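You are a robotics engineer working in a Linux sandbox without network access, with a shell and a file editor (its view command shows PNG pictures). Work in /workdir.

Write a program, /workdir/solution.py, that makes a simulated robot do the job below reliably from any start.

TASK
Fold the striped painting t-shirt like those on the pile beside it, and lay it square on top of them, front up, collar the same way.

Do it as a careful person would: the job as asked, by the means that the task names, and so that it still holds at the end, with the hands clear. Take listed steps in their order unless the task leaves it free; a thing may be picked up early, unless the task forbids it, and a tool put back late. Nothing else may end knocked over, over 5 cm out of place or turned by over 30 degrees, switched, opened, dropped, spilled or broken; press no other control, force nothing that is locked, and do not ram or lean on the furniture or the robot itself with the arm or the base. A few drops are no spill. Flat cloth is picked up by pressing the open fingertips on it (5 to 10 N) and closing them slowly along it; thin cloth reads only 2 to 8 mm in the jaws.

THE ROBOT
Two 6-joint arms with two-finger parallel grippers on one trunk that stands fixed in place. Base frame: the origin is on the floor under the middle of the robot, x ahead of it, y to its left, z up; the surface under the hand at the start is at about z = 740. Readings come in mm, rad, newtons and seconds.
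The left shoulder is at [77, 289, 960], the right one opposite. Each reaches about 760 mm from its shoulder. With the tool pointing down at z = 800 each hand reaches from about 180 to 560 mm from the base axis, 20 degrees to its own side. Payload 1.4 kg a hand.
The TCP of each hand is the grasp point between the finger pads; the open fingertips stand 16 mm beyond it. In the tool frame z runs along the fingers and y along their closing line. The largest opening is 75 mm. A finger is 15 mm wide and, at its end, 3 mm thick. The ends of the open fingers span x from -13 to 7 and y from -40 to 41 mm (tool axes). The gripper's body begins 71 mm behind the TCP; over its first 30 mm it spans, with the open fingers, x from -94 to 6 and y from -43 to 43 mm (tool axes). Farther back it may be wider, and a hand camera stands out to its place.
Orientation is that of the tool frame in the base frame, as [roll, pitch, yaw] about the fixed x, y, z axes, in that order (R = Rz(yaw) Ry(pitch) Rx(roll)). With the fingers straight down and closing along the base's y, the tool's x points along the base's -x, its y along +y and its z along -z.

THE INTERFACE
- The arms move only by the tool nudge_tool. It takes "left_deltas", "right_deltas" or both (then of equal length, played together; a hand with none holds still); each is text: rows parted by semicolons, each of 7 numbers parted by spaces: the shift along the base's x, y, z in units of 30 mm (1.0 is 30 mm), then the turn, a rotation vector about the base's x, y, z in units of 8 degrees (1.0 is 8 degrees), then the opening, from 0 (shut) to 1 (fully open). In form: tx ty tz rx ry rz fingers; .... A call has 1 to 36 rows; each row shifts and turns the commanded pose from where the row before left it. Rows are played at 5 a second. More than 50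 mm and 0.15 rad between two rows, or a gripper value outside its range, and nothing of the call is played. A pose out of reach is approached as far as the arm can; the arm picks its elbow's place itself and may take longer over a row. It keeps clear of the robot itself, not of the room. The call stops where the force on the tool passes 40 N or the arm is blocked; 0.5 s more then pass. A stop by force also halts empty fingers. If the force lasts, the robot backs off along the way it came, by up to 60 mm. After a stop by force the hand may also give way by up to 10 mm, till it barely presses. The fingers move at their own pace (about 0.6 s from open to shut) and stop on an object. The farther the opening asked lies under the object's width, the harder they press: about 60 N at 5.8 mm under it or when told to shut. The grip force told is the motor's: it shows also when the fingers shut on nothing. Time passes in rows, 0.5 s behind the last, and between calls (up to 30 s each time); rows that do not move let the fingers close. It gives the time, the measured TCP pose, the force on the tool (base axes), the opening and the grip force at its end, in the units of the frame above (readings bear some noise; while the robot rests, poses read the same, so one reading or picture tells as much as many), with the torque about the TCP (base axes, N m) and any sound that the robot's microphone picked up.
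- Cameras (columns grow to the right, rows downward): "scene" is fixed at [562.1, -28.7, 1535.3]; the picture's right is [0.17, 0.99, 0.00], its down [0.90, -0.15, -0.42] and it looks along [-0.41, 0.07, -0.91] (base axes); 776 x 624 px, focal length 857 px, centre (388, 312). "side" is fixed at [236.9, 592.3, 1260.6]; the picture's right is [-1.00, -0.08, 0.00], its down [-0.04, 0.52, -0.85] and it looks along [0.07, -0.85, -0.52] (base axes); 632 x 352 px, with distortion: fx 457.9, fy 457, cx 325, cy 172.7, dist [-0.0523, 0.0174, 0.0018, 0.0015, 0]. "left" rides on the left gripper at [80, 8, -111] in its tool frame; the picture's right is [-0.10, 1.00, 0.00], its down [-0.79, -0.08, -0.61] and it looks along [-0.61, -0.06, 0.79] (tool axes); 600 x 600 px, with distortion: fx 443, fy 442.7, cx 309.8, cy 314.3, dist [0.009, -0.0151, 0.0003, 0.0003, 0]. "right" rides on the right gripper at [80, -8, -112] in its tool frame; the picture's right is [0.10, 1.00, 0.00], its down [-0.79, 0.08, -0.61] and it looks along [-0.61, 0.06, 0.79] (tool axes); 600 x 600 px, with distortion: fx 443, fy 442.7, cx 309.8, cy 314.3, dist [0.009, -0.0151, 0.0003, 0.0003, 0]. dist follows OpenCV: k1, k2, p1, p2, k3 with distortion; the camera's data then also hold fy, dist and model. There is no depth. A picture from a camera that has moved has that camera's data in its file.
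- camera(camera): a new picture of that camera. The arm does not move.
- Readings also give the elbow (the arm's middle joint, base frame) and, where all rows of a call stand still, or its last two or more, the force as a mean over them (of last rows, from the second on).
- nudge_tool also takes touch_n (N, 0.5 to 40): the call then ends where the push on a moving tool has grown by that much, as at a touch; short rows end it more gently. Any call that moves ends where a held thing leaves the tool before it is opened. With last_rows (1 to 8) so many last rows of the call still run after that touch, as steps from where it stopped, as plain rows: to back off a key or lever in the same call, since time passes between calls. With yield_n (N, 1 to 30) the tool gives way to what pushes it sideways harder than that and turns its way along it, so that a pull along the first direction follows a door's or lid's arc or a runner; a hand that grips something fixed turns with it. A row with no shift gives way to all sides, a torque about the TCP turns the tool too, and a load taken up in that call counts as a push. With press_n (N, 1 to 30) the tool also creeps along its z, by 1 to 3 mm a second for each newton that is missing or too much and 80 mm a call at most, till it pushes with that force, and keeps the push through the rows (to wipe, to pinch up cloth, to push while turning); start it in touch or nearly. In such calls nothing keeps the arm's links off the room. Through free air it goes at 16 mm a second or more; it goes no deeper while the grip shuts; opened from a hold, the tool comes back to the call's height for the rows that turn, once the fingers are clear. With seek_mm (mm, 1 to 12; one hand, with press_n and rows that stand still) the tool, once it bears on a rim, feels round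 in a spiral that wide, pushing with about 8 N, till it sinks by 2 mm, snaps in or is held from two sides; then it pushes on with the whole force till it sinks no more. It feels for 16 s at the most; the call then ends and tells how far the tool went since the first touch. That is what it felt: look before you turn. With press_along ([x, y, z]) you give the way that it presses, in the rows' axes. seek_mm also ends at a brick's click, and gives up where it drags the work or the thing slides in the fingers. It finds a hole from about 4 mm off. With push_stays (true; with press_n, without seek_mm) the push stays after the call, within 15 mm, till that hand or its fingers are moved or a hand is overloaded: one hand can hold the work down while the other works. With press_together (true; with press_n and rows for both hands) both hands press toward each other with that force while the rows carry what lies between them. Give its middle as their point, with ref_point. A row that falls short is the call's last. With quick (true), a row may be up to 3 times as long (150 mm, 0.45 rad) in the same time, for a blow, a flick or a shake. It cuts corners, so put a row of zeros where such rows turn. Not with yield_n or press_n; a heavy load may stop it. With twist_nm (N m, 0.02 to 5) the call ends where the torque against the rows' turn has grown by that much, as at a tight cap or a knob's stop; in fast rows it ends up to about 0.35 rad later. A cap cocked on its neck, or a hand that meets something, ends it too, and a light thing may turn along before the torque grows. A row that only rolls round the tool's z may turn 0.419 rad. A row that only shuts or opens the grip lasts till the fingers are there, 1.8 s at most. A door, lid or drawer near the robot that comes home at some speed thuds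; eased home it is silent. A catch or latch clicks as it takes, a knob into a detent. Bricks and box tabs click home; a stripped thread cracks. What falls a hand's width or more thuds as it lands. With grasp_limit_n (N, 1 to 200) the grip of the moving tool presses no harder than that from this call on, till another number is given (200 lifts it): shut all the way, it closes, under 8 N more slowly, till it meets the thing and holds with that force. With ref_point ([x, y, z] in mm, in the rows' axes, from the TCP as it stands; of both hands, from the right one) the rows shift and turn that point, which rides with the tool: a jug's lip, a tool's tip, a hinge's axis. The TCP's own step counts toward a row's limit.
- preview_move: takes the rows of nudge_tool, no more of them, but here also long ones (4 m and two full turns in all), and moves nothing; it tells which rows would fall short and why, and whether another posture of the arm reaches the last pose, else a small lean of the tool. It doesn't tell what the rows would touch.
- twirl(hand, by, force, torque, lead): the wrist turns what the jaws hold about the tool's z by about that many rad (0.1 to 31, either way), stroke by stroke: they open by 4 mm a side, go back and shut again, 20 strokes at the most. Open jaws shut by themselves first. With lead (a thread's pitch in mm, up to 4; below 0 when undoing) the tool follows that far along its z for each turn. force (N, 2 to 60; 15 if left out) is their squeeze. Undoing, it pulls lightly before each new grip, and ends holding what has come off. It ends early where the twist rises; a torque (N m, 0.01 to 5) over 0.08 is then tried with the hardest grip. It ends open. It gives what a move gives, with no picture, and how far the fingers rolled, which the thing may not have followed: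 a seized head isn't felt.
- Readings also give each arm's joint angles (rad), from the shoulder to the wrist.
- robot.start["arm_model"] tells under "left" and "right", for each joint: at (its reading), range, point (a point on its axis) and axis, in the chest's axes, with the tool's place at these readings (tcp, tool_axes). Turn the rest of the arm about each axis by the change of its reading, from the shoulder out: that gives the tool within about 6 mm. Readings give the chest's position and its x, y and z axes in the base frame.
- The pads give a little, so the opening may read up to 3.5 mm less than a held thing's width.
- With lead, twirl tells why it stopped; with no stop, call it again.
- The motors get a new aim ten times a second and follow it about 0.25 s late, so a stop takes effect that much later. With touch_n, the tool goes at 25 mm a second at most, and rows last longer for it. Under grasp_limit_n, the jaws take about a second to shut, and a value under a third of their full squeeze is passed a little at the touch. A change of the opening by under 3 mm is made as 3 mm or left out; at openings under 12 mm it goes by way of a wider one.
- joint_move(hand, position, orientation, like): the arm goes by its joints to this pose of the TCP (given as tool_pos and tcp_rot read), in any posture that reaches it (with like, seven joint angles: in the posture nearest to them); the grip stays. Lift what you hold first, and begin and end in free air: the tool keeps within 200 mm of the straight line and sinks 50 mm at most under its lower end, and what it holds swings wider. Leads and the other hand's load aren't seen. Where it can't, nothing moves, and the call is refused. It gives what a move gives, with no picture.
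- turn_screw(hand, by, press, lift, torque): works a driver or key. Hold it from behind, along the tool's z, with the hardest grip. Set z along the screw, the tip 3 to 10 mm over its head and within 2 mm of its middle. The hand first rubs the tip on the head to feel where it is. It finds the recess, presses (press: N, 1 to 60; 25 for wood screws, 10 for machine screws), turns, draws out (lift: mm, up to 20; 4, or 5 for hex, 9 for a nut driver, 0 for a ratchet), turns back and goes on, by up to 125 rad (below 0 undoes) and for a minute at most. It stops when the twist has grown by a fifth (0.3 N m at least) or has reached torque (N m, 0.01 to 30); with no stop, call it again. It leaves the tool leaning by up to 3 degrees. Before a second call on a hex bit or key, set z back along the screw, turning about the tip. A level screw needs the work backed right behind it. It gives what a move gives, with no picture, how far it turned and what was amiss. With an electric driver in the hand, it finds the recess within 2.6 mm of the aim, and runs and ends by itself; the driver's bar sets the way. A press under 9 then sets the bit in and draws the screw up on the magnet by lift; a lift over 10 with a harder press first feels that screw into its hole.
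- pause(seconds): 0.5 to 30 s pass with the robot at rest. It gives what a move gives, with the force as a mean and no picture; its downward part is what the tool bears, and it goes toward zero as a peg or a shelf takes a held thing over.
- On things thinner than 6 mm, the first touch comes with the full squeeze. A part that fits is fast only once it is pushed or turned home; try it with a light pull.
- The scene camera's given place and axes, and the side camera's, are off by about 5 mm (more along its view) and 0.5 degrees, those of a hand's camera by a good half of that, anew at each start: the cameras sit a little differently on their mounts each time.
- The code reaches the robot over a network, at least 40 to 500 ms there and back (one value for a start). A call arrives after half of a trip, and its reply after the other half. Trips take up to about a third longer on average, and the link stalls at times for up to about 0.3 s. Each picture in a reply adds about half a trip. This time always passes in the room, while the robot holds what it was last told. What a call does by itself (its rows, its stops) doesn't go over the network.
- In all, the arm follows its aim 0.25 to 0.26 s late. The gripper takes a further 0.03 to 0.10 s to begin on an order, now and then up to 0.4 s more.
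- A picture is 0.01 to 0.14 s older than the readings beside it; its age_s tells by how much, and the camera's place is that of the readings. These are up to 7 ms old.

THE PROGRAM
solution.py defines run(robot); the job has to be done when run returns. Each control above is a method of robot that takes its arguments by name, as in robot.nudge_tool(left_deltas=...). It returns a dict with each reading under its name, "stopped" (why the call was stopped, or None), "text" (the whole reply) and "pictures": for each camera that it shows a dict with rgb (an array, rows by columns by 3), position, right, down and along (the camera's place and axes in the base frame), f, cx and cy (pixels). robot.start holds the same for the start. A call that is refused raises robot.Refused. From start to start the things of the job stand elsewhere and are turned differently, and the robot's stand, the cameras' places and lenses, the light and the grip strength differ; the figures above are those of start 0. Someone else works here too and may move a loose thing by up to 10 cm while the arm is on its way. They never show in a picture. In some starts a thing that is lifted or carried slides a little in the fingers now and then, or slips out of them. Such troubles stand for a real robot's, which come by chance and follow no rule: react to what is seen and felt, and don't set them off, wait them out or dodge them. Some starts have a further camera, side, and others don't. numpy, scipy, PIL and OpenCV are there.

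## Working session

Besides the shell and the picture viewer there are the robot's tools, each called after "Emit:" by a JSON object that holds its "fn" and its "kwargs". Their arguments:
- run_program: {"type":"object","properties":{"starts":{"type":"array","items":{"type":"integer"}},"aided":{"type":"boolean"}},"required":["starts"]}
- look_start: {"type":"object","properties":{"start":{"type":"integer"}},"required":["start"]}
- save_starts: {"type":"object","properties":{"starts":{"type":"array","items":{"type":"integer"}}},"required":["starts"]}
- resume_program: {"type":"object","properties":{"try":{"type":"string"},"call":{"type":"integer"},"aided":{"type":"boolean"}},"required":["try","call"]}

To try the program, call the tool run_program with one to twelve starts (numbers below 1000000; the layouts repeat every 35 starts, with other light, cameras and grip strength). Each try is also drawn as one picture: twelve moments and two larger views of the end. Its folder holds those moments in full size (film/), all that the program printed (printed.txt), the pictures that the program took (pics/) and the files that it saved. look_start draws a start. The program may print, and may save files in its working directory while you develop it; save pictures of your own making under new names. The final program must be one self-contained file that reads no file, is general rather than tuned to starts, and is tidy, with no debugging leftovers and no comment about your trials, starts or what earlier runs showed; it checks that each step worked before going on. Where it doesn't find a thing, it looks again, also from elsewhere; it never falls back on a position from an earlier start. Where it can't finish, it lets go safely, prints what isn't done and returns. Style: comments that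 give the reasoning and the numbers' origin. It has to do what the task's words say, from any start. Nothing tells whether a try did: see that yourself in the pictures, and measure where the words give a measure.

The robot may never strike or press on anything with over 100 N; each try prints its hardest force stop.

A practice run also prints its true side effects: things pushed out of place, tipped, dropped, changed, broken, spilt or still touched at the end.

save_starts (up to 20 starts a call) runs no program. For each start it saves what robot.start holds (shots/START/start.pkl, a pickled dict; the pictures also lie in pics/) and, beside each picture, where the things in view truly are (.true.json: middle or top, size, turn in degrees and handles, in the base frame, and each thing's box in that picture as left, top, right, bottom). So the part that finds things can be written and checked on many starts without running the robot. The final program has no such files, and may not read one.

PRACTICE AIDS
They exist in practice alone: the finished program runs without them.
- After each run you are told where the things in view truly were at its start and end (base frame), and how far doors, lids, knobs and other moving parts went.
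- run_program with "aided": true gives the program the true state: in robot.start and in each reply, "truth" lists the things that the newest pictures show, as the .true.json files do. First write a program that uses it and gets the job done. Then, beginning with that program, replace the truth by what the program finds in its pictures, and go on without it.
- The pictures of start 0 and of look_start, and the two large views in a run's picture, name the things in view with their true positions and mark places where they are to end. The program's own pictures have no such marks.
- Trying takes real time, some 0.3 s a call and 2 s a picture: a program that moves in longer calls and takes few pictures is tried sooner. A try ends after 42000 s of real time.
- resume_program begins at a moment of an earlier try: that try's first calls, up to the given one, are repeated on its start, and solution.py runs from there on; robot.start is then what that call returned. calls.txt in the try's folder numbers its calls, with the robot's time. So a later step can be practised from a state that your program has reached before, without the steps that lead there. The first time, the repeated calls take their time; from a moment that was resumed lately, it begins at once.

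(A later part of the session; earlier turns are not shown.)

```bash
cd /workdir; cat dev/k2.py; cat dev/b2.py
```

```text
import numpy as np, os, time, pickle, json
from scipy.spatial.transform import Rotation as Rot
np.set_printoptions(suppress=True, precision=1, linewidth=200)
H=('left','right'); SG={'left':1,'right':-1}; TZ=740.; UP=np.array([0,0,1.])
KJ=np.array([75,70,70,20,20,10.])
def unit(v): return v/np.linalg.norm(v)
def rot(axis,deg): return Rot.from_rotvec(unit(np.asarray(axis,float))*np.radians(deg)).as_matrix()
def uv(deg): a=np.radians(deg); return np.array([np.cos(a),np.sin(a),0]),np.array([-np.sin(a),np.cos(a),0])
def Z(p,z): return np.array([p[0],p[1],z],float)
def ori(yaw=0,pitch=0,roll=0): return rot(UP,yaw)@rot([1,0,0],roll)@rot([0,1,0],-pitch)@np.diag([-1.,1,-1])
def base(h): return np.array([60,300*SG[h],960.])
def azi(h,p): d=np.asarray(p)[:2]-base(h)[:2]; return np.degrees(np.arctan2(d[1],d[0]))
def chain(h,p,R):
    """joint points, axes, angles; slack = how far inside the limits (rad)"""
    W=p-166*R[:,2]-44*R[:,0]; er=unit(Z(W-base(h),0)); et=np.array([-er[1],er[0],0]); z=R[:,2]
    d=unit(z-(z@et)*et); n5=np.cross(d,et); J=W-74*d; S=base(h)+20*er; v=J-S; D=np.linalg.norm(v)
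    c=(264**2+D*D-252.2**2)/(2*264*D); q2=np.arctan2(v@er,v[2])-np.arccos(np.clip(c,-1,1))
    E=S+264*(np.sin(q2)*er+np.cos(q2)*UP); f=J-E; q3=(np.arctan2(f@er,f[2])-q2+0.243+1)%(2*np.pi)-1
    q4=(np.arctan2(d@er,d[2])-q2-q3+np.pi)%(2*np.pi)-np.pi; q5=np.arcsin(z@et); q6=np.arctan2(np.cross(n5,-R[:,0])@-z,n5@-R[:,0])
    slack=min(2.0-q2,q2+1.5,2.85-q3,1.54-abs(q4),1.5-abs(q5),2.06-abs(q6),(505-D)/100)
    return np.array([base(h),S,E,J,W,W]),np.array([UP,et,et,et,n5,z]),slack,(q2,q3,q4,q5,q6)
TOOL=np.array([[-3,0,8,10],[-15,0,-25,22],[-30,0,-55,30],[-12,22,-85,24],[-12,-22,-85,24],[-76,22,-85,24],[-76,-22,-85,24],[-44,0,-125,34],[35,0,-125,10],[86,0,-118,20]],float)
RAD=np.array([35,38,40,38,36,36,45,40,38.])
def spheres(h,p,R,g=0,tool=None,rad=None):
    tool=TOOL if tool is None else tool; rad=RAD if rad is None else rad
    P,A,sl,_=chain(h,p,R); S,E,J,W=P[1:5]; T=tool[:,:3].copy(); T[-1,1]=8*SG[h]
    f=J-E; o=np.cross(unit(f),A[1]); o*=np.sign(o[2]) if abs(o[2])>.05 else 1
    C=np.vstack([p+T@R.T,[W,W+45*A[4],J,E+.75*f+15*o,E+.5*f+30*o,E+.25*f+45*o,E,S+.66*(E-S),S+.33*(E-S)]])
    r=np.r_[tool[:,3],rad]; r[0]+=g*30; r[1]+=g*20
    return C,r,sl
def gap(a,b):
    d=np.linalg.norm(a[0][:,None]-b[0],axis=2)-a[1][:,None]-b[1]; return d.min()
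def room(s):
    """clearance to the platform, and of all but the fingers to the table"""
    C,r=s[0][:13],s[1][:13]; dx=C[:,0]-150; dz=C[:,2]-843
    return (np.where((dx>0)&(dz>0),np.hypot(dx,dz),np.maximum(dx,dz))-r).min(),(C[3:,2]-TZ-r[3:]).min()
def reach(h,p,R,m=0.06): return chain(h,p,R)[2]>m
def pressed(h,tip,R,F):
    P,A,_,_=chain(h,tip-16*R[:,2],R); J=np.cross(A,tip-P); dq=-J[:,2]/1000*F/KJ
    R=Rot.from_rotvec(dq@A).as_matrix()@R; return tip+dq@J-16*R[:,2],R
def hand(h,tip,yaw,lean=0,g=None):
    """fingertips at tip, leaning outward by lean or as much more as reach needs"""
    tip=np.array(tip,float); t=uv(azi(h,tip))[1]
    for deg in np.arange(lean,100,2.):
        R=rot(t,-deg)@ori(yaw); p=tip-16*R[:,2]
        if reach(h,p,R): return (p,R,g)
    log('   !! no pose',h,tip,yaw); R=ori(yaw,lean); return (tip-16*R[:,2],R,g)
def level(h,xy,yaw,pitch=0,F=7,z=TZ):
    """orientation with a level closing line that reaches xy, also pressed and a little above"""
    for deg in np.arange(pitch,46,2.):
        R=ori(yaw,deg)
        if reach(h,*pressed(h,Z(xy,z),R,F)) and reach(h,Z(xy,z+45)-16*R[:,2],R): return R
    log('   !! no pitch',h,xy,yaw); return ori(yaw,40)
SID=int(os.getcwd().split('start')[-1].split('_')[0]) if 'start' in os.getcwd() else -1
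def log(*a):
    with open('log.txt','a') as f: print(*a,file=f)
def pose(r,h): return np.array(r[h+'_tool_pos'],float), Rot.from_euler('xyz',r[h+'_tcp_rot']).as_matrix()
def PZ(p,z,R,g=None): return (Z(p,z)-16*R[:,2],R,g)
def row(a,b): return ' '.join('%.4f'%x for x in [*((b[0]-a[0])/30),*(np.degrees(Rot.from_matrix(b[1]@a[1].T).as_rotvec())/8),b[2]])
class Fail(Exception): pass
class Bot:
    def __init__(s,robot):
        s.robot=robot; s.r=robot.start
        if 'left_tool_pos' not in s.r: s.r=robot.pause(seconds=0.5)
        s.cmd={h:(*pose(s.r,h),min(1,s.r[h+'_width']/75) if s.r[h+'_width']>9 else 0) for h in H}
    def play(s,paths,tag='',strict=True,**kw):
        n=len(next(iter(paths.values()))); W=[]
        for i in range(n):
            sp={h:spheres(h,*(paths[h][i] if h in paths else s.cmd[h])) for h in H}
            W.append((gap(sp['left'],sp['right']),*np.min([room(sp[h]) for h in H],0),100*sp['left'][2],100*sp['right'][2]))
        W=np.array(W); bad=W.min(0)<[15,3,5,0,0]
        log('   %s %s gap/plat/table/slackL/slackR'%('!!' if bad.any() else '..',tag),W.min(0).round(),'rows',W.argmin(0),'of',n)
        for i in range(0,n,36):
            a={}
            for h,P in paths.items():
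                Q=[s.cmd[h]]+P[i:i+36]; a[h+'_deltas']=';'.join(row(x,y) for x,y in zip(Q,Q[1:])); s.cmd[h]=Q[-1]
            t0=time.time(); s.r=r=s.robot.nudge_tool(**a,**kw)
            ex=[l for l in r['text'].split('\n') if l and not l.startswith(('time_s','left_','right_','chest','left joints','right joints','stops so'))]
            log('[%s] rows %d t=%.1f real %.0f'%(tag,len(Q)-1,r['time_s'],time.time()-t0),r['stopped'] or '', ex or '')
            for h in paths:
                p,R=pose(r,h); log('    ',h[0],'tip',p+16*R[:,2],'err',p-s.cmd[h][0],np.degrees(Rot.from_matrix(R@s.cmd[h][1].T).as_rotvec()),'F',r[h+'_contact_force'],'w',r[h+'_width'])
            if r['stopped'] or any('out of reach' in l for l in ex):
                for h in paths: s.cmd[h]=(*pose(r,h),s.cmd[h][2])
                if strict and 'left the tool' not in (r['stopped'] or ''): raise Fail(tag)
        return r
    def go(s,*T,v=45,tag='',**kw):
        cur={h:s.cmd[h] for h in H if any(h in t for t in T)}; P={h:[] for h in cur}
        for t in T:
            m=t.get('n',1); vv=t.get('v',v)
            t={h:tuple(c if x is None else x for c,x in zip(cur[h],t.get(h,(None,)*3))) for h in cur}
            w={h:Rot.from_matrix(t[h][1]@cur[h][1].T).as_rotvec() for h in t}
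            m=int(np.ceil(max([m]+[max(np.linalg.norm(t[h][0]-cur[h][0])/vv,np.linalg.norm(w[h])/0.145) for h in t])))
            for h in t:
                a,b=cur[h],t[h]; P[h]+=[(a[0]+(b[0]-a[0])*k,Rot.from_rotvec(w[h]*k).as_matrix()@a[1],a[2]+(b[2]-a[2])*k) for k in np.arange(1,m+1)/m]; cur[h]=b
        return s.play(P,tag=tag,**kw)
    def pics(s,*cs):
        out=None; s.piles=[]
        for c in cs:
            try: q=s.robot.camera(camera=c)
            except s.robot.Refused: continue
            for t in q.get('truth',[]):
                if 'corners' in t: out=t
                if t['name'].startswith('folded'): s.piles.append(t)
        if out: log('   truth',{k:v for k,v in out.items() if k not in('box','name','corners')})
        for t in s.piles[:2]: log('   pile',t['centre'],t['yaw'])
        return out
    def pinch(s,G,w=36,F=7,z=TZ,pre=(),n=4,hov=40):
        """G: hand->(xy,R)"""
        g=w/75; at=lambda z:{h:PZ(p,z,R,g) for h,(p,R) in G.items()}
        log('   grip',{h:p[:2] for h,(p,R) in G.items()})
        s.go(*pre,at(z+hov),at(z+14),{**{h:(*pressed(h,Z(p,z),R,F),g) for h,(p,R) in G.items()},'n':3},{**{h:(None,None,0) for h in G},'n':n},tag='pinch')
    def release(s,hs=H,g=.35,up=60,d=None):
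        def lift(h):
            p,R,_=s.cmd[h]; q=p+[0,0,up]+(0 if d is None else d)
            for k in range(0,60,4):
                if reach(h,q-k*uv(azi(h,q))[0],R): return (q-k*uv(azi(h,q))[0],R,g)
            return (q,R,g)
        s.go({**{h:(None,None,g) for h in hs},'n':2},{h:lift(h) for h in hs},tag='rel')
    def away(s,g=.48):
        s.go({'left':hand('left',[350,380,930],-10,0,g),'right':hand('right',[350,-380,930],10,0,g)},tag='away'); return s.pics('scene','side')
def frame(t):
    c=np.array(t['own_corners']);hem=(c[0]+c[1])/2;u=np.array(t['neck'])-hem
    yaw=np.degrees(np.arctan2(u[1],u[0])); u,v=uv(yaw)
    return (lambda a,l,z=TZ:Z(hem+a*u+l*v,z)),yaw
def shirt(r): return [t for t in r['truth'] if 'corners' in t][0]
def lay(L,drag,mu=.7):
    """(distance from first touch, height) of a sheet of length L laid down taut"""
    out=[]
    for f in (.06,.15,.26,.38,.5,.66):
        a=mu*f*L; s=L-f*L; out.append((f*L+a*np.arcsinh(s/a)+drag*min(1,f/.5),np.hypot(s,a)-a))
    return out
```

```bash
cd /workdir; cat dev/e7.py; cat dev/build.sh dev/dry.py dev/ortho.py dev/mont.py
```

```text
DRY=globals().get('DRY',False)
OTH={'left':'right','right':'left'}
def V(*a): return np.array(a,float)
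def pinchlev(b,pts,yaws,pit=None,pre=(),**k):
    G={h:(pts[h],level(h,pts[h],yaws[h],(pit or {}).get(h,0),z=k.get('z',TZ))) for h in pts}
    b.pinch(G,pre=pre,**k); return {h:G[h][1] for h in G}
def flip_sh(b,S,yaw,a,l):
    pts={h:S(a,SG[h]*l) for h in H}; yw={h:azi(h,pts[h]) for h in H}
    pinchlev(b,pts,yw,pre=[{h:hand(h,Z(pts[h],830),yw[h],0,.48) for h in H}])
    m=S(a,0); P=lambda m,z,th=0,ln=0:{h:hand(h,Z(Z(m,0)+SG[h]*(l+2)*uv(th)[1],z),-SG[h]*15,ln) for h in H}
    x0=225+a-20; L=a+5
    T=[{**P(m,790,yaw),'n':2},P(m,930,yaw*.6),P([x0-15,0],TZ+L+15),P([x0,0],TZ+L+15),{'n':2}]+[P([x0-d,0],TZ+h) for d,h in lay(L,20)]
    end={h:PZ([225,SG[h]*(l+2)],760,ori(-SG[h]*30,-8)) for h in H}
    b.go(*T,end,v=40,tag='flip'); b.release(d=V(25,0,0))
def flip_hem(b,S,yaw):
    a,l=25,150; pts={h:S(a,SG[h]*l) for h in H}; yw={h:-SG[h]*25 for h in H}
    pinchlev(b,pts,yw,{h:-10 for h in H})
    m=S(a,0); P=lambda m,z,th=0,ln=0:{h:hand(h,Z(Z(m,0)+SG[h]*(l+2)*uv(th)[1],z),-SG[h]*15,ln) for h in H}
    x0=195; L=425
    T=[{**P(m,830,yaw),'n':2},P([280,0],1000),P([x0+10,0],TZ+L+15),{'n':2},P([x0,0],TZ+L)]+[P([x0+d,0],TZ+h) for d,h in lay(L,10)]
    b.go(*T,P([x0+L+10,0],760),v=40,tag='flip'); b.release()
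def side(b,S,h,near,sleeve=None):
    """h = hand on whose side the flap lies; l>0 is -y here"""
    o=OTH[h]; s=-SG[h]; lf=94
    al={h:(25,156),o:near}; pts={k:S(a,s*l) for k,(a,l) in al.items()}
    if sleeve is not None: pts[o]=sleeve
    yw={h:azi(h,pts[h])-SG[h]*5,o:azi(o,pts[o])}
    R=pinchlev(b,pts,yw,{o:26 if sleeve is None else 0},pre=[{h:hand(h,Z(pts[h],830),yw[h],0,.48),o:hand(o,Z(pts[o]+V(20,-SG[h]*90,0),800),yw[o],0,.48)}])
    T=[]
    for t in (25,60,100,140,180):
        c,sn=np.cos(np.radians(t)),np.sin(np.radians(t))
        T.append({k:hand(k,Z(S(a,s*(lf+(l-lf)*c)) if t>30 else pts[k]-s*8*(S(0,1)-S(0,0)),TZ+max(22,.75*(l-lf)*sn+8)),yw[k],(26 if near[1]<180 else 50 if t>30 else 36) if k==o else 0) for k,(a,l) in al.items()})
    b.go(*T,v=25,tag='side'); b.release(up=45)
    b.go({o:hand(o,[300,-SG[h]*100,850],yw[o]*.5,0)},{k:hand(k,[400,SG[k]*300,900],0,0,.48) for k in H},tag='out')
def half(b,S,one=False):
    pts={h:S(28,-SG[h]*70) for h in H}; yw={h:-SG[h]*15 for h in H}
    pinchlev(b,pts,yw,z=TZ+2,pre=[{h:hand(h,Z(pts[h]+V(0,SG[h]*30,0),830),yw[h],0,.48) for h in H}])
    P=lambda a,z,ln=0:{h:hand(h,S(a,-SG[h]*72,z),yw[h]*(a<90),ln) for h in H}
    b.go({**P(35,785),'n':2},P(100,860,20),P(220,900,22),P(340,850,14),{h:PZ(S(408,-SG[h]*72),778,ori(SG[h]*5,-12,-SG[h]*10)) for h in H},v=32,tag='half'); b.release(d=V(15,0,0))
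def push(b,c,y1,back=False,ln=0):
    s=-1 if back else 1; R=ori(-90*s,-ln); y0=c[1]-s*(94.5+7+25); e=y1-s*(94.5+7); x=c[0]+5
    b.go({'right':hand('right',[x,y0,900],-90*s,0,1)},{'right':PZ([x,y0],800,R,1)},{'right':PZ([x,y0],750,R,1),'n':3},tag='to pile')
    b.go({'right':PZ([x,e],750,R,1)},v=22,tag='push')
    b.go({'right':PZ([x,e-s*20],752,R,1)},{'right':PZ([x,e-s*25],850,R,1)},{'right':hand('right',[x,e-s*25,930],-60*s)},tag='off')
def seepile(b,y):
    b.go({'right':hand('right',[330,y,1000],0,0,1)},tag='see'); b.pics('right'); return V(*b.piles[0]['centre']) if b.piles and not DRY else V(330,y,771)
def hangcarry(b,pts,yw,pit,w,F,mid,c,rotfrom=0):
    pinchlev(b,pts,yw,pit,w=w,F=F,z=TZ+2,n=5); D=np.linalg.norm(pts['left']-pts['right'])
    P=lambda m,z,th=0,ln=0:{h:hand(h,Z(Z(m,0)+SG[h]*D/2*uv(th)[1],z),th*.3,ln+14) for h in H}
    m=(pts['left']+pts['right'])/2
    b.go(*mid(P,m),{'n':2},v=32,tag='hang'); b.pics('scene','side')
    x0=c[0]-115; L=200; top=783
    T=[P([x0+20,c[1]],top+L+25),{'n':2},P([x0,c[1]],top+L)]+[P([x0+d,c[1]],top+h+8) for d,h in lay(L,5)[1:]]+[P([x0+L,c[1]],top+28)]
    b.go(*T,v=30,tag='laypile'); b.release()
def finish(b,c0):
    b.go({'left':hand('left',[350,300,950],0)}); c=seepile(b,-230); b.pics('scene','side')
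    push(b,c,c0[1],True,15); seepile(b,c0[1]); b.pics('scene','side')
def C1(b,S,yaw,k,c0):
    if k==3: flip_hem(b,S,yaw)
    else: flip_sh(b,S,yaw,*[(400,150),(395,165),(380,195)][k])
    t=b.away()
    if DRY: t={'own_corners':[[620,-166,742],[620,166,742],[275,250,742],[275,-250,742]],'neck':[186,0,742]}
    S,_=frame(t)
    for h in H:
        sl=[V(*c) for c in t['own_corners'][2:] if c[1]*SG[h]>0]
        if k in(2,3) and sl and abs(sl[0][1])>215:
            u=S(1,0)-S(0,0); v=S(0,1)-S(0,0); d=sl[0]-S(0,0); side(b,S,h,(d@u-8,abs(d@v)-24))
        else: side(b,S,h,(385,152))
        b.pics('scene','side')
    half(b,S); b.away()
    push(b,c0,-225); c=seepile(b,-225)
    l,w,F=[(80,50,8),(68,36,8),(72,60,12),(80,50,8)][k]
    b.go({h:hand(h,Z(S(380,-SG[h]*110),860),0,0,.5) for h in H})
    hangcarry(b,{h:S(398,-SG[h]*l) for h in H},{h:SG[h]*8 for h in H},{h:-14 for h in H},w,F,lambda P,m:[{**P(m+V(15,0,0),800),'n':2},P(m+V(90,0,0),900),P([400,-40],1010)],c)
    finish(b,c0)
def Rp(b,S,yaw,k,c0):
    aL,aR=375,40; D=aL-aR+4; pts={'left':S(aL,88),'right':S(aR,88)}
    yw={'left':yaw-10,'right':yaw+25}; pinchlev(b,pts,yw,{'right':-6},pre=[{h:hand(h,Z(pts[h]+V(0,SG[h]*60,0),820),yw[h],0,.48) for h in H}])
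    m=(pts['left']+pts['right'])/2
    def P(m,z,a=90):
        f=(a-yaw)/(90-yaw); return {h:hand(h,Z(Z(m,0)+SG[h]*D/2*uv(a)[0],z),yw[h]*(1-f)-SG[h]*20*f) for h in H}
    x0=290
    T=[{**P(m,785,yaw),'n':2},P(m-V(0,40,0),850,yaw+20),P([380,30],970,60),P([230,0],1090),P([215,0],1095),{'n':1},P([x0,0],997)]+[P([x0+d,0],TZ+h) for d,h in lay(255,15)]+[P([x0+270,0],760)]
    b.go(*T,v=38,tag='R1'); b.release(); t=b.away(); xe=x0+270
    S=lambda a,l,z=TZ:V(xe-88+l,a-207.5,z)
    if DRY: t={'own_corners':[0,S(0,-166),S(346,-252),0]}
    hem,sl=V(*t['own_corners'][1]),V(*t['own_corners'][2])
    pts={'right':hem+V(10,25,0),'left':sl+V(24,-8,0) if k==4 else S(385,-152)}; xf=xe+12-183-2
    yw={h:-SG[h]*40 for h in H}; pinchlev(b,pts,yw,{'left':-6}); T=[]
    for a in (25,60,100,140,180):
        c,sn=np.cos(np.radians(a)),np.sin(np.radians(a))
        T.append({h:hand(h,[xf+(p[0]-xf)*c,p[1],TZ+max(22,.75*(xf-p[0])*sn+8)],yw[h]) for h,p in pts.items()})
    b.go(*T,v=25,tag='side'); b.release(); b.away(); xc=xf+92
    if k==5:
        p=V(xc,-207+28,0); R=pinchlev(b,{'right':p},{'right':80},w=50,z=TZ+2)
        Q=lambda y,z:{'right':hand('right',[xc,y,z],75)}
        b.go({**Q(-172,785),'n':2},Q(-110,860),Q(10,900),Q(130,850),Q(200,780),v=32,tag='half1'); b.release(('right',)); b.away(); return
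    pts={'right':V(xc+68,-180,0),'left':V(xc-68,-180,0)}; yw={h:azi(h,pts[h]) for h in H}
    pinchlev(b,pts,yw,{'left':38},z=TZ+2,pre=[{'right':hand('right',Z(pts['right'],830),yw['right']),'left':hand('left',Z(pts['left']+V(-40,90,0),830),yw['left'])}])
    def Q(y,z): return {h:hand(h,[p[0],y,z],azi(h,[p[0],y]),50 if h=='left' else 0) for h,p in pts.items()}
    b.go({**Q(-178,785),'n':2},Q(-170,900),Q(-150,1010),v=32,tag='slide'); t=b.pics('scene','side')
    ye=(40 if DRY else t['neck'][1])-26
    b.go(Q(ye-120,900),Q(ye-50,830),Q(ye,778),v=30,tag='half'); b.release(); b.away()
def H1(b,S,yaw,k):
    pts={h:S(222,SG[h]*140) for h in H}; yw={h:-SG[h]*15 for h in H}; pinchlev(b,pts,yw); m=S(222,0)
    P=lambda m,z,th=0:{h:hand(h,Z(Z(m,0)+SG[h]*142*uv(th)[1],z),yw[h]) for h in H}
    x0=520; b.go({**P(m,790,yaw),'n':2},P(m,900,yaw/2),P([x0,0],985),{'n':2},*[P([x0-d,0],TZ+h) for d,h in lay(228,20)],P([x0-245,0],762),v=36,tag='H1'); b.release(); t=b.away()
    for l,w,F in ([(140,36,7),(155,60,8)] if k==6 else [(110,60,12),(110,36,5)]):
        pts={h:V(x0-245+165,SG[h]*l,0) for h in H}; pinchlev(b,pts,yw,w=w,F=F,z=TZ+2); old=dict(b.cmd)
        b.go({h:hand(h,Z(pts[h],830),yw[h]) for h in H},v=30,tag='test %s'%((l,w,F),)); b.pics('scene','side')
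        b.go({h:hand(h,Z(pts[h],762),yw[h]) for h in H},v=30); b.release()
    b.away()
def sample(b,n):
    rng=np.random.default_rng(SID); out=[]; t0=time.time()
    b.go({h:hand(h,[330,SG[h]*300,950],0,0,.48) for h in H})
    while len(out)<n:
        one=rng.random()<.2; z=rng.uniform(745,900); pl=V(rng.uniform(165,300) if one else rng.uniform(200,620),rng.uniform(-260,280),z)
        pr=pl+rng.uniform(100,380)*uv(rng.uniform(-200,20))[0]; T={}
        if not one and not 200<pr[0]<620: continue
        if one: pr=V(330,-520,900)
        for h,p in zip(H,(pl,pr)):
            az=azi(h,p); ln=rng.uniform(-15,45); R=rot(uv(az)[1],-ln)@rot(uv(az)[0],rng.normal(0,8))@ori(az*rng.uniform(0,1)+rng.normal(0,25)); T[h]=(p-16*R[:,2],R,.48)
        sp={h:spheres(h,*T[h]) for h in H}; g=gap(*sp.values()); pl_=min(room(s)[0] for s in sp.values())
        if min(s[2] for s in sp.values())<.1 or (not one and (pl_<25 or not -25<g<45)) or (one and (g<60 or not -25<pl_<35)): continue
        A={}
        for h in H:
            p,R,_=T[h]; q=(p+V(40*one,SG[h]*110*(not one),60*one),R,.48); A[h+'_deltas']=';'.join([row(b.cmd[h],q),row(q,T[h]),row(T[h],T[h])])
        out.append((T,one,b.robot.preview_move(**A)['text']))
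        if len(out)%50==0: pickle.dump(out,open('prev.pkl','wb'))
        if time.time()-t0>1200: break
def run(robot):
    b=Bot(robot); S,yaw=frame(shirt(robot.start)); st=[1,23,28,27,5,24,8,0,2,32,6,30]; k=st.index(SID)
    c0=V(*[t for t in robot.start['truth'] if t['name'].startswith('folded')][0]['centre'])
    try:
        if k<4: C1(b,S,yaw,k,c0)
        elif k<6: Rp(b,S,yaw,k,c0)
        elif k<8: H1(b,S,yaw,k)
        elif k<10:
            push(b,c0,c0[1]+110); c=seepile(b,c0[1]+110); push(b,c,c0[1],True,15); seepile(b,c0[1]); sample(b,5 if DRY else 1500)
        else: sample(b,5 if DRY else 2000)
    except Fail as e: log('FAILED',e); b.pics('scene','side')
cd /workdir; cat dev/k2.py dev/b2.py dev/$1 > solution.py
"""Kinematic dry run of solution.py: no cloth, perfect arms. The experiment may set FAKE = truth of the shirt."""
import sys,os,pickle,json,glob,numpy as np
from scipy.spatial.transform import Rotation as Rot
for sid in map(int,sys.argv[1].split(',')):
    os.makedirs(f'/tmp/dry/start{sid}',exist_ok=True); os.chdir(f'/tmp/dry/start{sid}')
    if os.path.exists('log.txt'): os.remove('log.txt')
    ns={'DRY':True}; exec(open('/workdir/solution.py').read(),ns)
    class R:
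        Refused=KeyError
        def __init__(s):
            s.start=pickle.load(open(f'/workdir/shots/{sid%35}/start.pkl','rb'))
            s.start['truth']=[t for f in glob.glob(f'/workdir/shots/{sid%35}/pics/*.true.json') for t in json.load(open(f))['things']]
            s.r=dict(s.start)
        def nudge_tool(s,**k):
            for h in ('left','right'):
                if h+'_deltas' not in k: continue
                p=np.array(s.r[h+'_tool_pos']);Q=Rot.from_euler('xyz',s.r[h+'_tcp_rot']); rows=k[h+'_deltas'].split(';')
                for row in rows:
                    x=np.array(row.split(),float); p=p+30*x[:3];Q=Rot.from_rotvec(np.radians(8*x[3:6]))*Q
                    assert np.linalg.norm(x[:3])*30<=50 and np.linalg.norm(np.radians(8*x[3:6]))<=.15
                s.r[h+'_tool_pos']=p;s.r[h+'_tcp_rot']=Q.as_euler('xyz');s.r[h+'_width']=75*x[6]
            s.r['time_s']+=0.2*len(rows)+0.8; s.r['text']=''; return dict(s.r)
        def preview_move(s,**k): return {'text':''}
        def camera(s,camera): s.r['time_s']+=.3; return {'truth':[t for t in s.start['truth'] if 'corners' not in t],'pictures':s.start['pictures']}
    r=R(); ns['run'](r); print(sid,'time',round(r.r['time_s'])); sys.stdout.flush(); os.system("grep -E '%s' log.txt | head -40"%(sys.argv[2] if len(sys.argv)>2 else '!!'))
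import json,numpy as np,cv2,sys,glob,os
def cam(f):
    j=json.load(open(f[:-4]+'.json')); j['rgb']=cv2.imread(f)[:,:,::-1]; return j
def proj(c,P):
    d=P-np.array(c['position']); x=d@np.array(c['right']); y=d@np.array(c['down']); z=d@np.array(c['along'])
    zz=np.maximum(z,1); x=x/zz;y=y/zz; r=x*x+y*y; ok=(z>1)&(r<2.5)
    if c.get('dist'):
        k1,k2,p1,p2,k3=c['dist']; s=1+r*(k1+r*(k2+r*k3)); x,y=x*s+2*p1*x*y+p2*(r+2*x*x),y*s+p1*(r+2*y*y)+2*p2*x*y
    return np.where(ok,c['cx']+c['f']*x,-1),np.where(ok,c['cy']+c.get('fy',c['f'])*y,-1)
def ortho(c,x0=120,x1=720,y0=-350,y1=400,z=744,s=1.):
    X,Y=np.meshgrid(np.arange(x1,x0,-s),np.arange(y1,y0,-s),indexing='ij')
    u,v=proj(c,np.dstack([X,Y,0*X+z]))
    return cv2.remap(np.ascontiguousarray(c['rgb']),u.astype('f4'),v.astype('f4'),cv2.INTER_LINEAR)
if __name__=='__main__':
    out,cols,box=sys.argv[1],int(sys.argv[2]),[float(x) for x in sys.argv[3].split(',')]
    ims=[]
    for f in sys.argv[4:]:
        im=ortho(cam(f),*box).copy(); s=box[5]
        for x in range(0,900,100):
            for y in range(-700,700,100): cv2.circle(im,(int((box[3]-y)/s),int((box[1]-x)/s)),2,(0,255,0),-1)
        cv2.putText(im,f.split('/')[-3][4:]+' '+os.path.basename(f)[:-4],(3,14),0,.5,(255,255,0),1); ims.append(im)
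    while len(ims)%cols: ims.append(0*ims[0])
    cv2.imwrite(out,np.vstack([np.hstack(ims[i:i+cols]) for i in range(0,len(ims),cols)])[:,:,::-1])
import cv2, numpy as np, sys
def mont(files,out,cols=4,w=480):
    ims=[]
    for f in files:
        im=cv2.imread(f) if isinstance(f,str) else f
        h=int(im.shape[0]*w/im.shape[1]); im=cv2.resize(im,(w,h),interpolation=cv2.INTER_AREA)
        if isinstance(f,str): cv2.putText(im,f[-28:],(3,12),0,0.4,(0,255,255),1)
        ims.append(im)
    H=max(i.shape[0] for i in ims)
    rows=(len(ims)+cols-1)//cols
    M=np.zeros((rows*H,cols*w,3),np.uint8)
    for k,i in enumerate(ims): M[k//cols*H:k//cols*H+i.shape[0],k%cols*w:(k%cols+1)*w]=i
    cv2.imwrite(out,M)
if __name__=='__main__':
    mont(sys.argv[4:],sys.argv[1],int(sys.argv[2]),int(sys.argv[3]))
```

```bash
cd /workdir; cat runs/010_start8/log.txt | cut -c1-220; ls runs/010_start8/pics runs/010_start0/pics
```

```text
   grip {'left': array([443.2, 203.8]), 'right': array([452.6, -76. ])}
   .. pinch gap/plat/table/slackL/slackR [149. 173.  50.  26.  24.] rows [5 0 9 0 5] of 14
[pinch] rows 14 t=9.4 real 431  
     l tip [440.5 199.  741. ] err [ 7.5 -7.  18.7] [-1.5 -1.5  0.2] F [-0.3, -0.6, 8.1] w 3.5
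     r tip [449.9 -74.  741.4] err [ 7.5  7.9 24.6] [ 2.  -1.4 -0.2] F [-2.6, -0.3, 8.1] w 3.1
   .. H1 gap/plat/table/slackL/slackR [136.  49.  76.   7.   7.] rows [25 25  0 13 13] of 26
[H1] rows 26 t=15.4 real 178  
     l tip [279.6 135.1 764.4] err [ 4.4 -6.4  2.4] [-1.7 -0.8 -0.2] F [0.5, 0.2, 2.8] w 3.5
     r tip [ 279.7 -134.7  765.9] err [4.5 6.8 3.9] [ 1.8 -0.6 -0.1] F [0.1, 0.8, -0.1] w 3.1
   .. rel gap/plat/table/slackL/slackR [136.  49.  99.  68.  68.] rows [0 0 0 0 0] of 4
[rel] rows 4 t=22.0 real 137  
     l tip [275.1 141.8 820.3] err [ 0.2 -0.2 -1.7] [-0.   0.2 -0.3] F [-0.5, 0.1, -1.0] w 26.5
     r tip [ 271.7 -143.5  820.8] err [-3.2 -1.6 -1.2] [ 0.2  0.5 -0.1] F [-0.4, -0.1, -3.1] w 26.1
   .. away gap/plat/table/slackL/slackR [214. 118. 174.  33.  33.] rows [0 0 0 6 6] of 7
[away] rows 7 t=24.4 real 5  
     l tip [348.8 379.2 929.8] err [-1.2 -0.8 -0.2] [ 0.1 -0.1 -0.1] F [0.4, 1.0, 0.2] w 36.3
     r tip [ 351.5 -379.9  932.3] err [1.5 0.2 2.3] [-0.3 -0.1  0.2] F [-4.6, 1.4, -2.7] w 36.3
   truth {'centre': [354.0, 7.0, 748.0], 'top_z': 769.0, 'own_corners': [[391.0, 153.0, 741.0], [391.0, -144.0, 742.0], [373.0, -138.0, 741.0], [402.0, 151.0, 752.0]], 'lies_open': 0.53, 'neck': [487.0, 11.0, 742.0]}
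   pile [330.0, -425.0, 771.0] -89.0
   pile [340.0, -421.0, 750.0] -91.0
   grip {'left': array([440., 140.]), 'right': array([ 440., -140.])}
   .. pinch gap/plat/table/slackL/slackR [147. 185.  56.  40.  40.] rows [ 6 10 10  0  0] of 15
[pinch] rows 15 t=34.5 real 172  
     l tip [436.1 136.8 741.3] err [ 6.1 -7.3 18.6] [-1.8 -1.4  0.1] F [-1.6, 0.4, 6.3] w 3.1
     r tip [ 436.4 -136.7  740.8] err [ 6.5  7.4 18.1] [ 1.8 -1.  -0.1] F [-0.7, -0.8, 7.3] w 2.3
   .. test (140, 36, 7) gap/plat/table/slackL/slackR [147. 190.  84.  44.  44.] rows [3 0 0 3 3] of 4
[test (140, 36, 7)] rows 4 t=36.1 real 33  
     l tip [438.  134.9 825. ] err [-1.8 -4.8 -5. ] [-1.1  0.6  0.1] F [-1.9, 0.2, -1.4] w 3.1
     r tip [ 438.8 -135.9  826.4] err [-1.1  3.8 -3.6] [ 1.2  0.5 -0. ] F [-1.7, -0.4, -1.4] w 2.3
   truth {'centre': [369.0, 7.0, 766.0], 'top_z': 841.0, 'own_corners': [[391.0, 153.0, 742.0], [392.0, -145.0, 743.0], [446.0, -159.0, 764.0], [409.0, 146.0, 755.0]], 'lies_open': 0.47, 'neck': [484.0, 9.0, 820.0]}
   pile [340.0, -421.0, 750.0] -91.0
   pile [330.0, -425.0, 771.0] -89.0
   ..  gap/plat/table/slackL/slackR [147. 196.  99.  51.  51.] rows [0 2 2 0 0] of 3
[] rows 3 t=38.4 real 22  
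     l tip [440.4 133.3 765.6] err [ 0.4 -6.3  3.6] [-1.4 -0.2  0.1] F [1.0, -0.9, 1.5] w 3.1
     r tip [ 440.5 -134.2  764.6] err [0.4 5.4 2.6] [ 1.5 -0.3 -0. ] F [1.5, 0.5, 0.8] w 2.3
   .. rel gap/plat/table/slackL/slackR [147. 196.  99.  47.  47.] rows [0 0 0 3 3] of 4
[rel] rows 4 t=44.9 real 93  
     l tip [438.  138.3 819.6] err [-2.  -1.7 -2.4] [-0.2  0.2  0.1] F [-0.8, 1.0, -1.6] w 26.1
     r tip [ 437.  -138.   816.7] err [-2.9  2.  -5.3] [0.1 0.4 0.1] F [-5.3, -2.4, -0.7] w 26.5
   grip {'left': array([440., 155.]), 'right': array([ 440., -155.])}
   .. pinch gap/plat/table/slackL/slackR [180. 184.  54.  61.  61.] rows [0 4 4 0 0] of 9
[pinch] rows 9 t=58.7 real 276  
     l tip [433.3 141.6 741.1] err [  5.  -17.1  20.6] [-3.7 -0.8  0.2] F [1.2, -2.9, 7.8] w 4.3
     r tip [ 434.8 -154.3  741.3] err [ 6.3  5.1 20.8] [ 1.1 -1.5 -0.1] F [-1.7, 0.6, 8.1] w 3.9
   .. test (155, 60, 8) gap/plat/table/slackL/slackR [180. 189.  82.  46.  46.] rows [3 0 0 3 3] of 4
[test (155, 60, 8)] rows 4 t=60.3 real 28  
     l tip [440.2 146.5 825.6] err [ 0.2 -8.  -4.4] [-1.9  0.1  0.1] F [-1.1, -1.6, -2.7] w 4.3
     r tip [ 440.2 -148.5  826.1] err [ 0.2  6.1 -3.9] [1.4 0.1 0.1] F [-0.3, 2.1, -1.8] w 3.9
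   truth {'centre': [384.0, 8.0, 779.0], 'top_z': 855.0, 'own_corners': [[388.0, 154.0, 742.0], [394.0, -144.0, 746.0], [439.0, -152.0, 823.0], [409.0, 146.0, 817.0]], 'lies_open': 0.46, 'neck': [495.0, 18.0, 801.0]}
   pile [340.0, -421.0, 750.0] -91.0
   pile [330.0, -425.0, 771.0] -89.0
   ..  gap/plat/table/slackL/slackR [180. 196.  99.  53.  53.] rows [0 2 2 0 0] of 3
[] rows 3 t=62.5 real 23  
     l tip [443.7 145.2 766.8] err [ 3.6 -9.2  4.8] [-2.3 -0.5  0.1] F [0.5, -1.5, 1.7] w 4.3
     r tip [ 441.6 -146.5  765.5] err [1.4 8.  3.5] [ 1.8 -0.8  0.1] F [2.2, 1.0, 0.2] w 3.9
   .. rel gap/plat/table/slackL/slackR [180. 196.  99.  48.  48.] rows [0 0 0 3 3] of 4
[rel] rows 4 t=73.7 real 159  
     l tip [439.1 153.  820.1] err [-0.8 -1.8 -1.9] [-0.7  0.3  0.2] F [-3.0, 0.3, -1.2] w 26.5
     r tip [ 436.9 -153.   819.5] err [-3.   1.8 -2.5] [0.7 0.4 0.1] F [-1.8, -0.9, -2.2] w 25.7
   .. away gap/plat/table/slackL/slackR [257. 200. 177.  33.  33.] rows [0 5 0 5 5] of 6
[away] rows 6 t=75.7 real 9  
     l tip [350.2 378.6 924.8] err [ 0.3 -1.4 -5.2] [ 0.   0.4 -0. ] F [0.9, -0.7, -1.6] w 36.3
     r tip [ 350.1 -379.9  930. ] err [0.1 0.1 0. ] [0.1 0.1 0.1] F [0.8, 0.0, -1.1] w 35.9
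   truth {'centre': [384.0, 9.0, 750.0], 'top_z': 783.0, 'own_corners': [[387.0, 154.0, 742.0], [394.0, -144.0, 742.0], [433.0, -153.0, 741.0], [415.0, 151.0, 746.0]], 'lies_open': 0.49, 'neck': [498.0, 17.0, 742.0]}
   pile [330.0, -425.0, 771.0] -89.0
   pile [340.0, -421.0, 750.0] -91.0
runs/010_start0/pics:
000_left.json
000_left.png
000_right.json
000_right.png
000_scene.json
000_scene.png
000_side.json
000_side.png
007_scene.json
007_scene.png
008_side.json
008_side.png
012_scene.json
012_scene.png
013_side.json
013_side.png
020_scene.json
020_scene.png
021_side.json
021_side.png
026_scene.json
026_scene.png
027_side.json
027_side.png

runs/010_start8/pics:
000_left.json
000_left.png
000_right.json
000_right.png
000_scene.json
000_scene.png
000_side.json
000_side.png
008_scene.json
008_scene.png
009_side.json
009_side.png
013_scene.json
013_scene.png
014_side.json
014_side.png
021_scene.json
021_scene.png
022_side.json
022_side.png
027_scene.json
027_scene.png
028_side.json
028_side.png
```

```bash
cd /workdir; cat runs/010_start5/log.txt | cut -c1-260; ls runs/010_start5/pics
```

```text
   grip {'left': array([551.3, 175.1]), 'right': array([243.8,  42.1])}
   .. pinch gap/plat/table/slackL/slackR [68. 36. 47. 10. 28.] rows [ 7 11 11  5  0] of 16
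[pinch] rows 16 t=9.0 real 376  
     l tip [548.8 173.9 741.7] err [14.8 -5.5 31.3] [-1.6 -3.  -0. ] F [4.3, 0.2, 9.6] w 3.6
     r tip [243.3  42.4 743.1] err [ 2.6  6.8 20.7] [ 1.7 -0.3 -0.1] F [0.8, 1.1, 8.2] w 3.1
   .. R1 gap/plat/table/slackL/slackR [86. 43. 73.  8.  8.] rows [ 0  0  0 18 18] of 37
[R1] rows 36 t=16.8 real 241  
     l tip [554.1 152.4 772.3] err [  0.4 -16.4   3.8] [-2.5 -0.5  0.3] F [-12.6, 1.2, 0.7] w 3.4
     r tip [ 551.7 -154.3  773.6] err [-1.9 14.5  5.1] [ 2.2 -0.1  1.5] F [8.1, 4.9, -0.8] w 3.1
[R1] rows 1 t=17.6 real 21  
     l tip [561.6 153.9 760.7] err [  1.5 -14.9   0.6] [-2.5 -0.4  0.1] F [8.3, -4.2, 0.3] w 3.4
     r tip [ 557.  -154.4  761.1] err [-2.9 14.4  1. ] [2.1 0.4 1.3] F [-1.3, 2.9, 0.0] w 3.1
   .. rel gap/plat/table/slackL/slackR [209. 288.  97.   8.   8.] rows [0 0 0 3 3] of 4
[rel] rows 4 t=23.9 real 116  
     l tip [552.8 168.  812.6] err [-3.1 -2.5 -7.4] [-0.3  0.7 -0.2] F [1.8, -0.5, -1.2] w 26.5
     r tip [ 553.9 -167.3  815.2] err [-2.2  3.1 -4.8] [0.5 0.2 0.4] F [-2.2, -1.0, -2.9] w 26.2
   .. away gap/plat/table/slackL/slackR [272. 200. 173.  31.  31.] rows [0 6 0 0 0] of 7
[away] rows 7 t=26.4 real 20  
     l tip [352.5 376.4 928.7] err [ 2.5 -3.6 -1.3] [-0.1  0.  -0. ] F [2.2, 0.0, 0.5] w 36.3
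     r tip [ 353.2 -379.1  928.5] err [ 3.2  0.9 -1.5] [ 0.1 -0.2  0.1] F [3.6, -0.2, 0.1] w 36.1
   truth {'centre': [473.0, 25.0, 748.0], 'top_z': 788.0, 'own_corners': [[518.0, -175.0, 755.0], [360.0, -211.0, 743.0], [294.0, 102.0, 741.0], [435.0, 154.0, 745.0]], 'lies_open': 0.67, 'neck': [516.0, 191.0, 742.0]}
   pile [330.0, -425.0, 771.0] -89.0
   pile [340.0, -421.0, 750.0] -91.0
   grip {'right': array([ 370., -186.]), 'left': array([318.,  94.])}
   .. pinch gap/plat/table/slackL/slackR [96. 99. 54. 40. 40.] rows [ 7 11 11  0  0] of 16
[pinch] rows 16 t=31.2 real 48  
     l tip [318.5  97.1 741. ] err [ 4.8 -0.5 14. ] [ 0.  -0.8  0. ] F [-1.3, 0.6, 7.9] w 2.9
     r tip [ 371.6 -188.3  740.3] err [ 9.9  0.5 12.7] [-0.1 -2.   0.3] F [-0.1, -0.5, 7.2] w 2.1
   .. side gap/plat/table/slackL/slackR [104. 103.  81.  32.  80.] rows [0 0 0 9 9] of 10
[side] rows 10 t=34.0 real 52  
     l tip [455.6  90.6 765.7] err [-0.5 -3.5  3.7] [ 0.3 -0.2 -0.1] F [-3.4, 1.0, 2.6] w 2.9
     r tip [ 405.3 -184.8  763.1] err [1.1 1.2 1.1] [ 0.2 -0.8  0. ] F [-3.9, -1.1, -0.3] w 2.1
   .. rel gap/plat/table/slackL/slackR [109. 180.  99.  21.  61.] rows [0 0 0 3 3] of 4
[rel] rows 4 t=35.7 real 27  
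     l tip [454.4  92.3 818.7] err [-1.5 -1.8 -3.3] [ 0.3  0.5 -0.2] F [1.2, -0.2, -2.0] w 26.0
     r tip [ 402.4 -187.4  819.8] err [-1.5 -1.3 -2.2] [-0.3  0.2  0. ] F [-0.8, 0.1, -2.3] w 26.0
   .. away gap/plat/table/slackL/slackR [171. 200. 172.  33.  33.] rows [0 7 0 7 7] of 8
[away] rows 8 t=37.9 real 6  
     l tip [350.1 378.5 928.6] err [ 0.2 -1.5 -1.4] [ 0.   0.3 -0.1] F [1.5, 0.2, -0.3] w 35.1
     r tip [ 349.3 -379.9  926.3] err [-0.6  0.1 -3.7] [-0.1  0.3  0.2] F [0.1, 0.7, -2.5] w 35.1
   truth {'centre': [491.0, 20.0, 750.0], 'top_z': 788.0, 'own_corners': [[507.0, -180.0, 749.0], [395.0, -204.0, 752.0], [421.0, 104.0, 761.0], [435.0, 153.0, 747.0]], 'lies_open': 0.48, 'neck': [512.0, 190.0, 742.0]}
   pile [330.0, -425.0, 771.0] -89.0
   pile [340.0, -421.0, 750.0] -91.0
   grip {'right': array([ 547., -180.]), 'left': array([ 411., -180.])}
   !! pinch gap/plat/table/slackL/slackR [  8. 143.   4.  10.   7.] rows [14 18 18 10 10] of 23
[pinch] rows 23 t=53.3 real 198  
     l tip [ 419.9 -187.1  759.9] err [ 27.7 -33.3  66.6] [-6.7 -7.4 -1.1] F [-1.7, 2.9, 13.4] w 3.8
     r tip [ 545.3 -178.   743.5] err [14.2  5.7 30.3] [ 1.6 -3.3  0.4] F [2.1, 0.8, 7.4] w 2.3
   .. slide gap/plat/table/slackL/slackR [ 28. 146.  18.  49.   8.] rows [ 0  0  0 10  2] of 11
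[slide] rows 11 t=56.1 real 54  
     l tip [ 410.5 -150.5 1003.9] err [-0.4 -0.6 -5.9] [ 0.8  0.3 -0.4] F [-4.7, 4.8, -5.1] w 3.1
     r tip [ 545.6 -152.6 1003. ] err [-1.2 -2.5 -6.9] [-0.3  0.8 -0.2] F [-1.7, 0.4, -3.6] w 2.3
   truth {'centre': [490.0, -72.0, 835.0], 'top_z': 1024.0, 'own_corners': [[508.0, -172.0, 999.0], [422.0, -173.0, 993.0], [422.0, -20.0, 767.0], [434.0, 14.0, 746.0]], 'lies_open': 0.31, 'neck': [501.0, 65.0, 742.0]}
   pile [330.0, -425.0, 771.0] -89.0
   pile [340.0, -421.0, 750.0] -91.0
   .. half gap/plat/table/slackL/slackR [ 34. 119.  38.  48.   7.] rows [ 0 11 11 11  4] of 12
[half] rows 12 t=59.3 real 42  
     l tip [413.4  36.9 783.8] err [ 2.3 -2.   5.7] [-0.3 -0.6 -0.3] F [0.3, -1.0, 3.3] w 3.1
     r tip [547.3  36.4 780.2] err [ 0.3 -2.5  2.2] [ 0.  -0.2 -0.6] F [-6.3, -4.7, 1.2] w 2.3
   .. rel gap/plat/table/slackL/slackR [ 59. 119.  38.  48.   9.] rows [3 0 0 0 0] of 4
[rel] rows 4 t=66.0 real 93  
     l tip [411.3  40.7 835.3] err [ 0.3  1.7 -2.6] [ 0.3  0.2 -0.1] F [-1.0, -0.7, -1.0] w 26.2
     r tip [536.3  30.2 832.9] err [-0.9 -1.9 -5. ] [-0.3  0.1 -0.2] F [-11.4, -8.2, -0.8] w 26.2
   .. away gap/plat/table/slackL/slackR [ 79. 117. 118.  33.  29.] rows [ 0  0  0 10  0] of 11
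[away] rows 11 t=68.8 real 12  
     l tip [350.4 378.2 931.8] err [ 0.4 -1.8  1.8] [ 0.1 -0.1 -0.4] F [-5.5, -2.0, -2.3] w 35.3
     r tip [ 347.7 -379.8  928. ] err [-2.2  0.1 -2. ] [0.4 0.3 0. ] F [2.9, 0.1, -0.3] w 35.3
   truth {'centre': [489.0, -23.0, 756.0], 'top_z': 802.0, 'own_corners': [[520.0, 9.0, 780.0], [443.0, 35.0, 783.0], [419.0, -10.0, 760.0], [433.0, 22.0, 746.0]], 'lies_open': 0.25, 'neck': [503.0, 70.0, 742.0]}
   pile [330.0, -425.0, 771.0] -89.0
   pile [340.0, -421.0, 750.0] -91.0
000_left.json
000_left.png
000_right.json
000_right.png
000_scene.json
000_scene.png
000_side.json
000_side.png
009_scene.json
009_scene.png
010_side.json
010_side.png
016_scene.json
016_scene.png
017_side.json
017_side.png
021_scene.json
021_scene.png
022_side.json
022_side.png
027_scene.json
027_scene.png
028_side.json
028_side.png
```

```bash
cd /workdir; python3 dev/mont.py /tmp/m.png 3 640 runs/010_start8/pics/009_side.png runs/010_start8/pics/014_side.png runs/010_start8/pics/022_side.png runs/010_start0/pics/008_side.png runs/010_start0/pics/013_side.png runs/010_start0/pics/021_side.png runs/010_start0/pics/007_scene.png runs/010_start0/pics/012_scene.png runs/010_start0/pics/020_scene.png; grep -E "truth|test|tip" runs/010_start0/log.txt | cut -c1-250
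```

```text
     l tip [415.9 181.1 742.3] err [ 7.  -8.2 18.3] [-1.8 -1.5  0. ] F [1.2, -1.7, 7.3] w 2.8
     r tip [450.3 -90.8 741.7] err [ 7.3  6.1 24.2] [ 1.5 -1.3 -0.2] F [2.6, 0.7, 7.9] w 3.2
     l tip [279.  135.6 764.9] err [ 3.8 -6.   2.9] [-1.5 -0.7  0.1] F [0.4, -0.6, 1.7] w 2.8
     r tip [ 279.3 -135.1  765.1] err [4.1 6.4 3.1] [ 1.8 -0.6 -0.2] F [0.3, 0.4, 1.5] w 3.2
     l tip [274.  141.6 820.4] err [-0.9 -0.3 -1.6] [-0.2  0.3  0.1] F [-0.2, 0.0, -2.9] w 26.0
     r tip [ 272.4 -141.5  820.4] err [-2.4  0.4 -1.6] [ 0.4  0.8 -0.2] F [1.1, -0.5, -3.0] w 26.4
     l tip [347.4 383.3 927.6] err [-2.6  3.2 -2.4] [ 0.3 -0.2  0.4] F [2.4, 0.2, 0.4] w 34.8
     r tip [ 348.7 -378.8  929.3] err [-1.4  1.2 -0.7] [ 0.1 -0.3 -0.5] F [0.7, 0.0, -1.1] w 34.8
   truth {'centre': [352.0, 1.0, 751.0], 'top_z': 784.0, 'own_corners': [[410.0, 155.0, 741.0], [411.0, -155.0, 741.0], [383.0, -173.0, 741.0], [384.0, 145.0, 752.0]], 'lies_open': 0.49, 'neck': [471.0, -3.0, 742.0]}
     l tip [430.8  93.3 743.5] err [  7.9 -24.7  36.6] [-4.9 -2.   0.3] F [-2.7, -0.1, 13.3] w 6.0
     r tip [431.2 -97.3 742.1] err [ 8.4 20.8 35.2] [ 4.5 -1.7 -0.3] F [1.0, 1.6, 12.0] w 6.4
   .. test (110, 60, 12) gap/plat/table/slackL/slackR [ 82. 184.  64.  40.  40.] rows [4 0 0 4 4] of 5
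[test (110, 60, 12)] rows 5 t=27.4 real 44  
     l tip [435.8  96.4 826.1] err [ -4.1 -12.9  -3.9] [-2.7  0.4  0.2] F [-0.1, -2.9, -2.5] w 3.6
     r tip [ 435.5 -100.9  825.8] err [-4.4  8.6 -4.2] [ 1.9  0.4 -0.1] F [-7.1, -1.2, -1.6] w 5.6
   truth {'centre': [377.0, 1.0, 778.0], 'top_z': 852.0, 'own_corners': [[436.0, 115.0, 768.0], [440.0, -110.0, 795.0], [419.0, -134.0, 758.0], [403.0, 125.0, 780.0]], 'lies_open': 0.39, 'neck': [472.0, -4.0, 819.0]}
     l tip [442.5  97.1 766. ] err [  2.3 -12.2   4. ] [-2.7 -0.8  0.3] F [0.9, -2.2, 1.5] w 3.6
     r tip [442.  -98.  768.5] err [ 1.8 11.3  6.5] [ 2.3 -0.6 -0.1] F [-0.7, 0.6, 1.6] w 5.6
     l tip [436.4 108.6 819.1] err [-3.5 -1.3 -2.9] [-0.3  0.4 -0.1] F [-7.6, 2.7, -0.9] w 26.4
     r tip [ 437.1 -109.8  818.6] err [-2.8  0.2 -3.4] [ 0.1  0.4 -0.2] F [-3.1, -0.9, -1.0] w 26.8
     l tip [437.9 103.8 744.9] err [ 4.9 -9.6 17.5] [-2.  -1.4 -0.1] F [-1.6, -0.4, 5.9] w 4.4
     r tip [ 437.  -105.5  745.2] err [ 4.1  7.8 17.8] [ 2.2 -0.9 -0.2] F [0.4, 1.8, 6.0] w 8.0
   .. test (110, 36, 5) gap/plat/table/slackL/slackR [ 82. 191.  88.  40.  40.] rows [3 0 0 3 3] of 4
[test (110, 36, 5)] rows 4 t=50.0 real 33  
     l tip [435.5 102.8 825.8] err [-4.4 -6.9 -4.2] [-1.1  0.4 -0.1] F [-3.5, 1.1, -2.3] w 4.4
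     r tip [ 439.4 -106.9  825.2] err [-0.5  2.8 -4.8] [ 1.   0.3 -0.4] F [-2.3, 0.5, -3.4] w 7.6
   truth {'centre': [388.0, 2.0, 784.0], 'top_z': 850.0, 'own_corners': [[440.0, 100.0, 798.0], [434.0, -100.0, 809.0], [426.0, -131.0, 766.0], [412.0, 126.0, 802.0]], 'lies_open': 0.37, 'neck': [478.0, -7.0, 807.0]}
     l tip [440.2 101.9 765.4] err [ 0.1 -7.7  3.4] [-1.5 -0.4  0. ] F [0.2, -1.2, 1.5] w 4.4
     r tip [ 443.2 -102.9  765.4] err [3.  6.7 3.4] [ 1.4 -0.6 -0.3] F [1.7, 0.2, 2.4] w 7.6
     l tip [438.2 109.4 816.6] err [-1.7 -0.5 -5.4] [-0.4  0.4 -0.1] F [-1.3, -0.1, -0.6] w 26.4
     r tip [ 437.3 -107.9  818.6] err [-2.6  2.  -3.4] [ 0.3  0.2 -0. ] F [4.8, 2.6, -1.3] w 25.6
     l tip [347.8 378.6 925. ] err [-2.  -1.4 -5. ] [ 0.   0.6 -0. ] F [-6.6, -0.9, -2.9] w 34.4
     r tip [ 349.8 -381.3  925.6] err [ 0.  -1.3 -4.4] [0.2 0.6 0. ] F [4.6, -0.9, -0.7] w 34.8
   truth {'centre': [393.0, 3.0, 752.0], 'top_z': 796.0, 'own_corners': [[449.0, 122.0, 745.0], [445.0, -116.0, 748.0], [426.0, -147.0, 741.0], [418.0, 138.0, 756.0]], 'lies_open': 0.41, 'neck': [485.0, -8.0, 742.0]}
```

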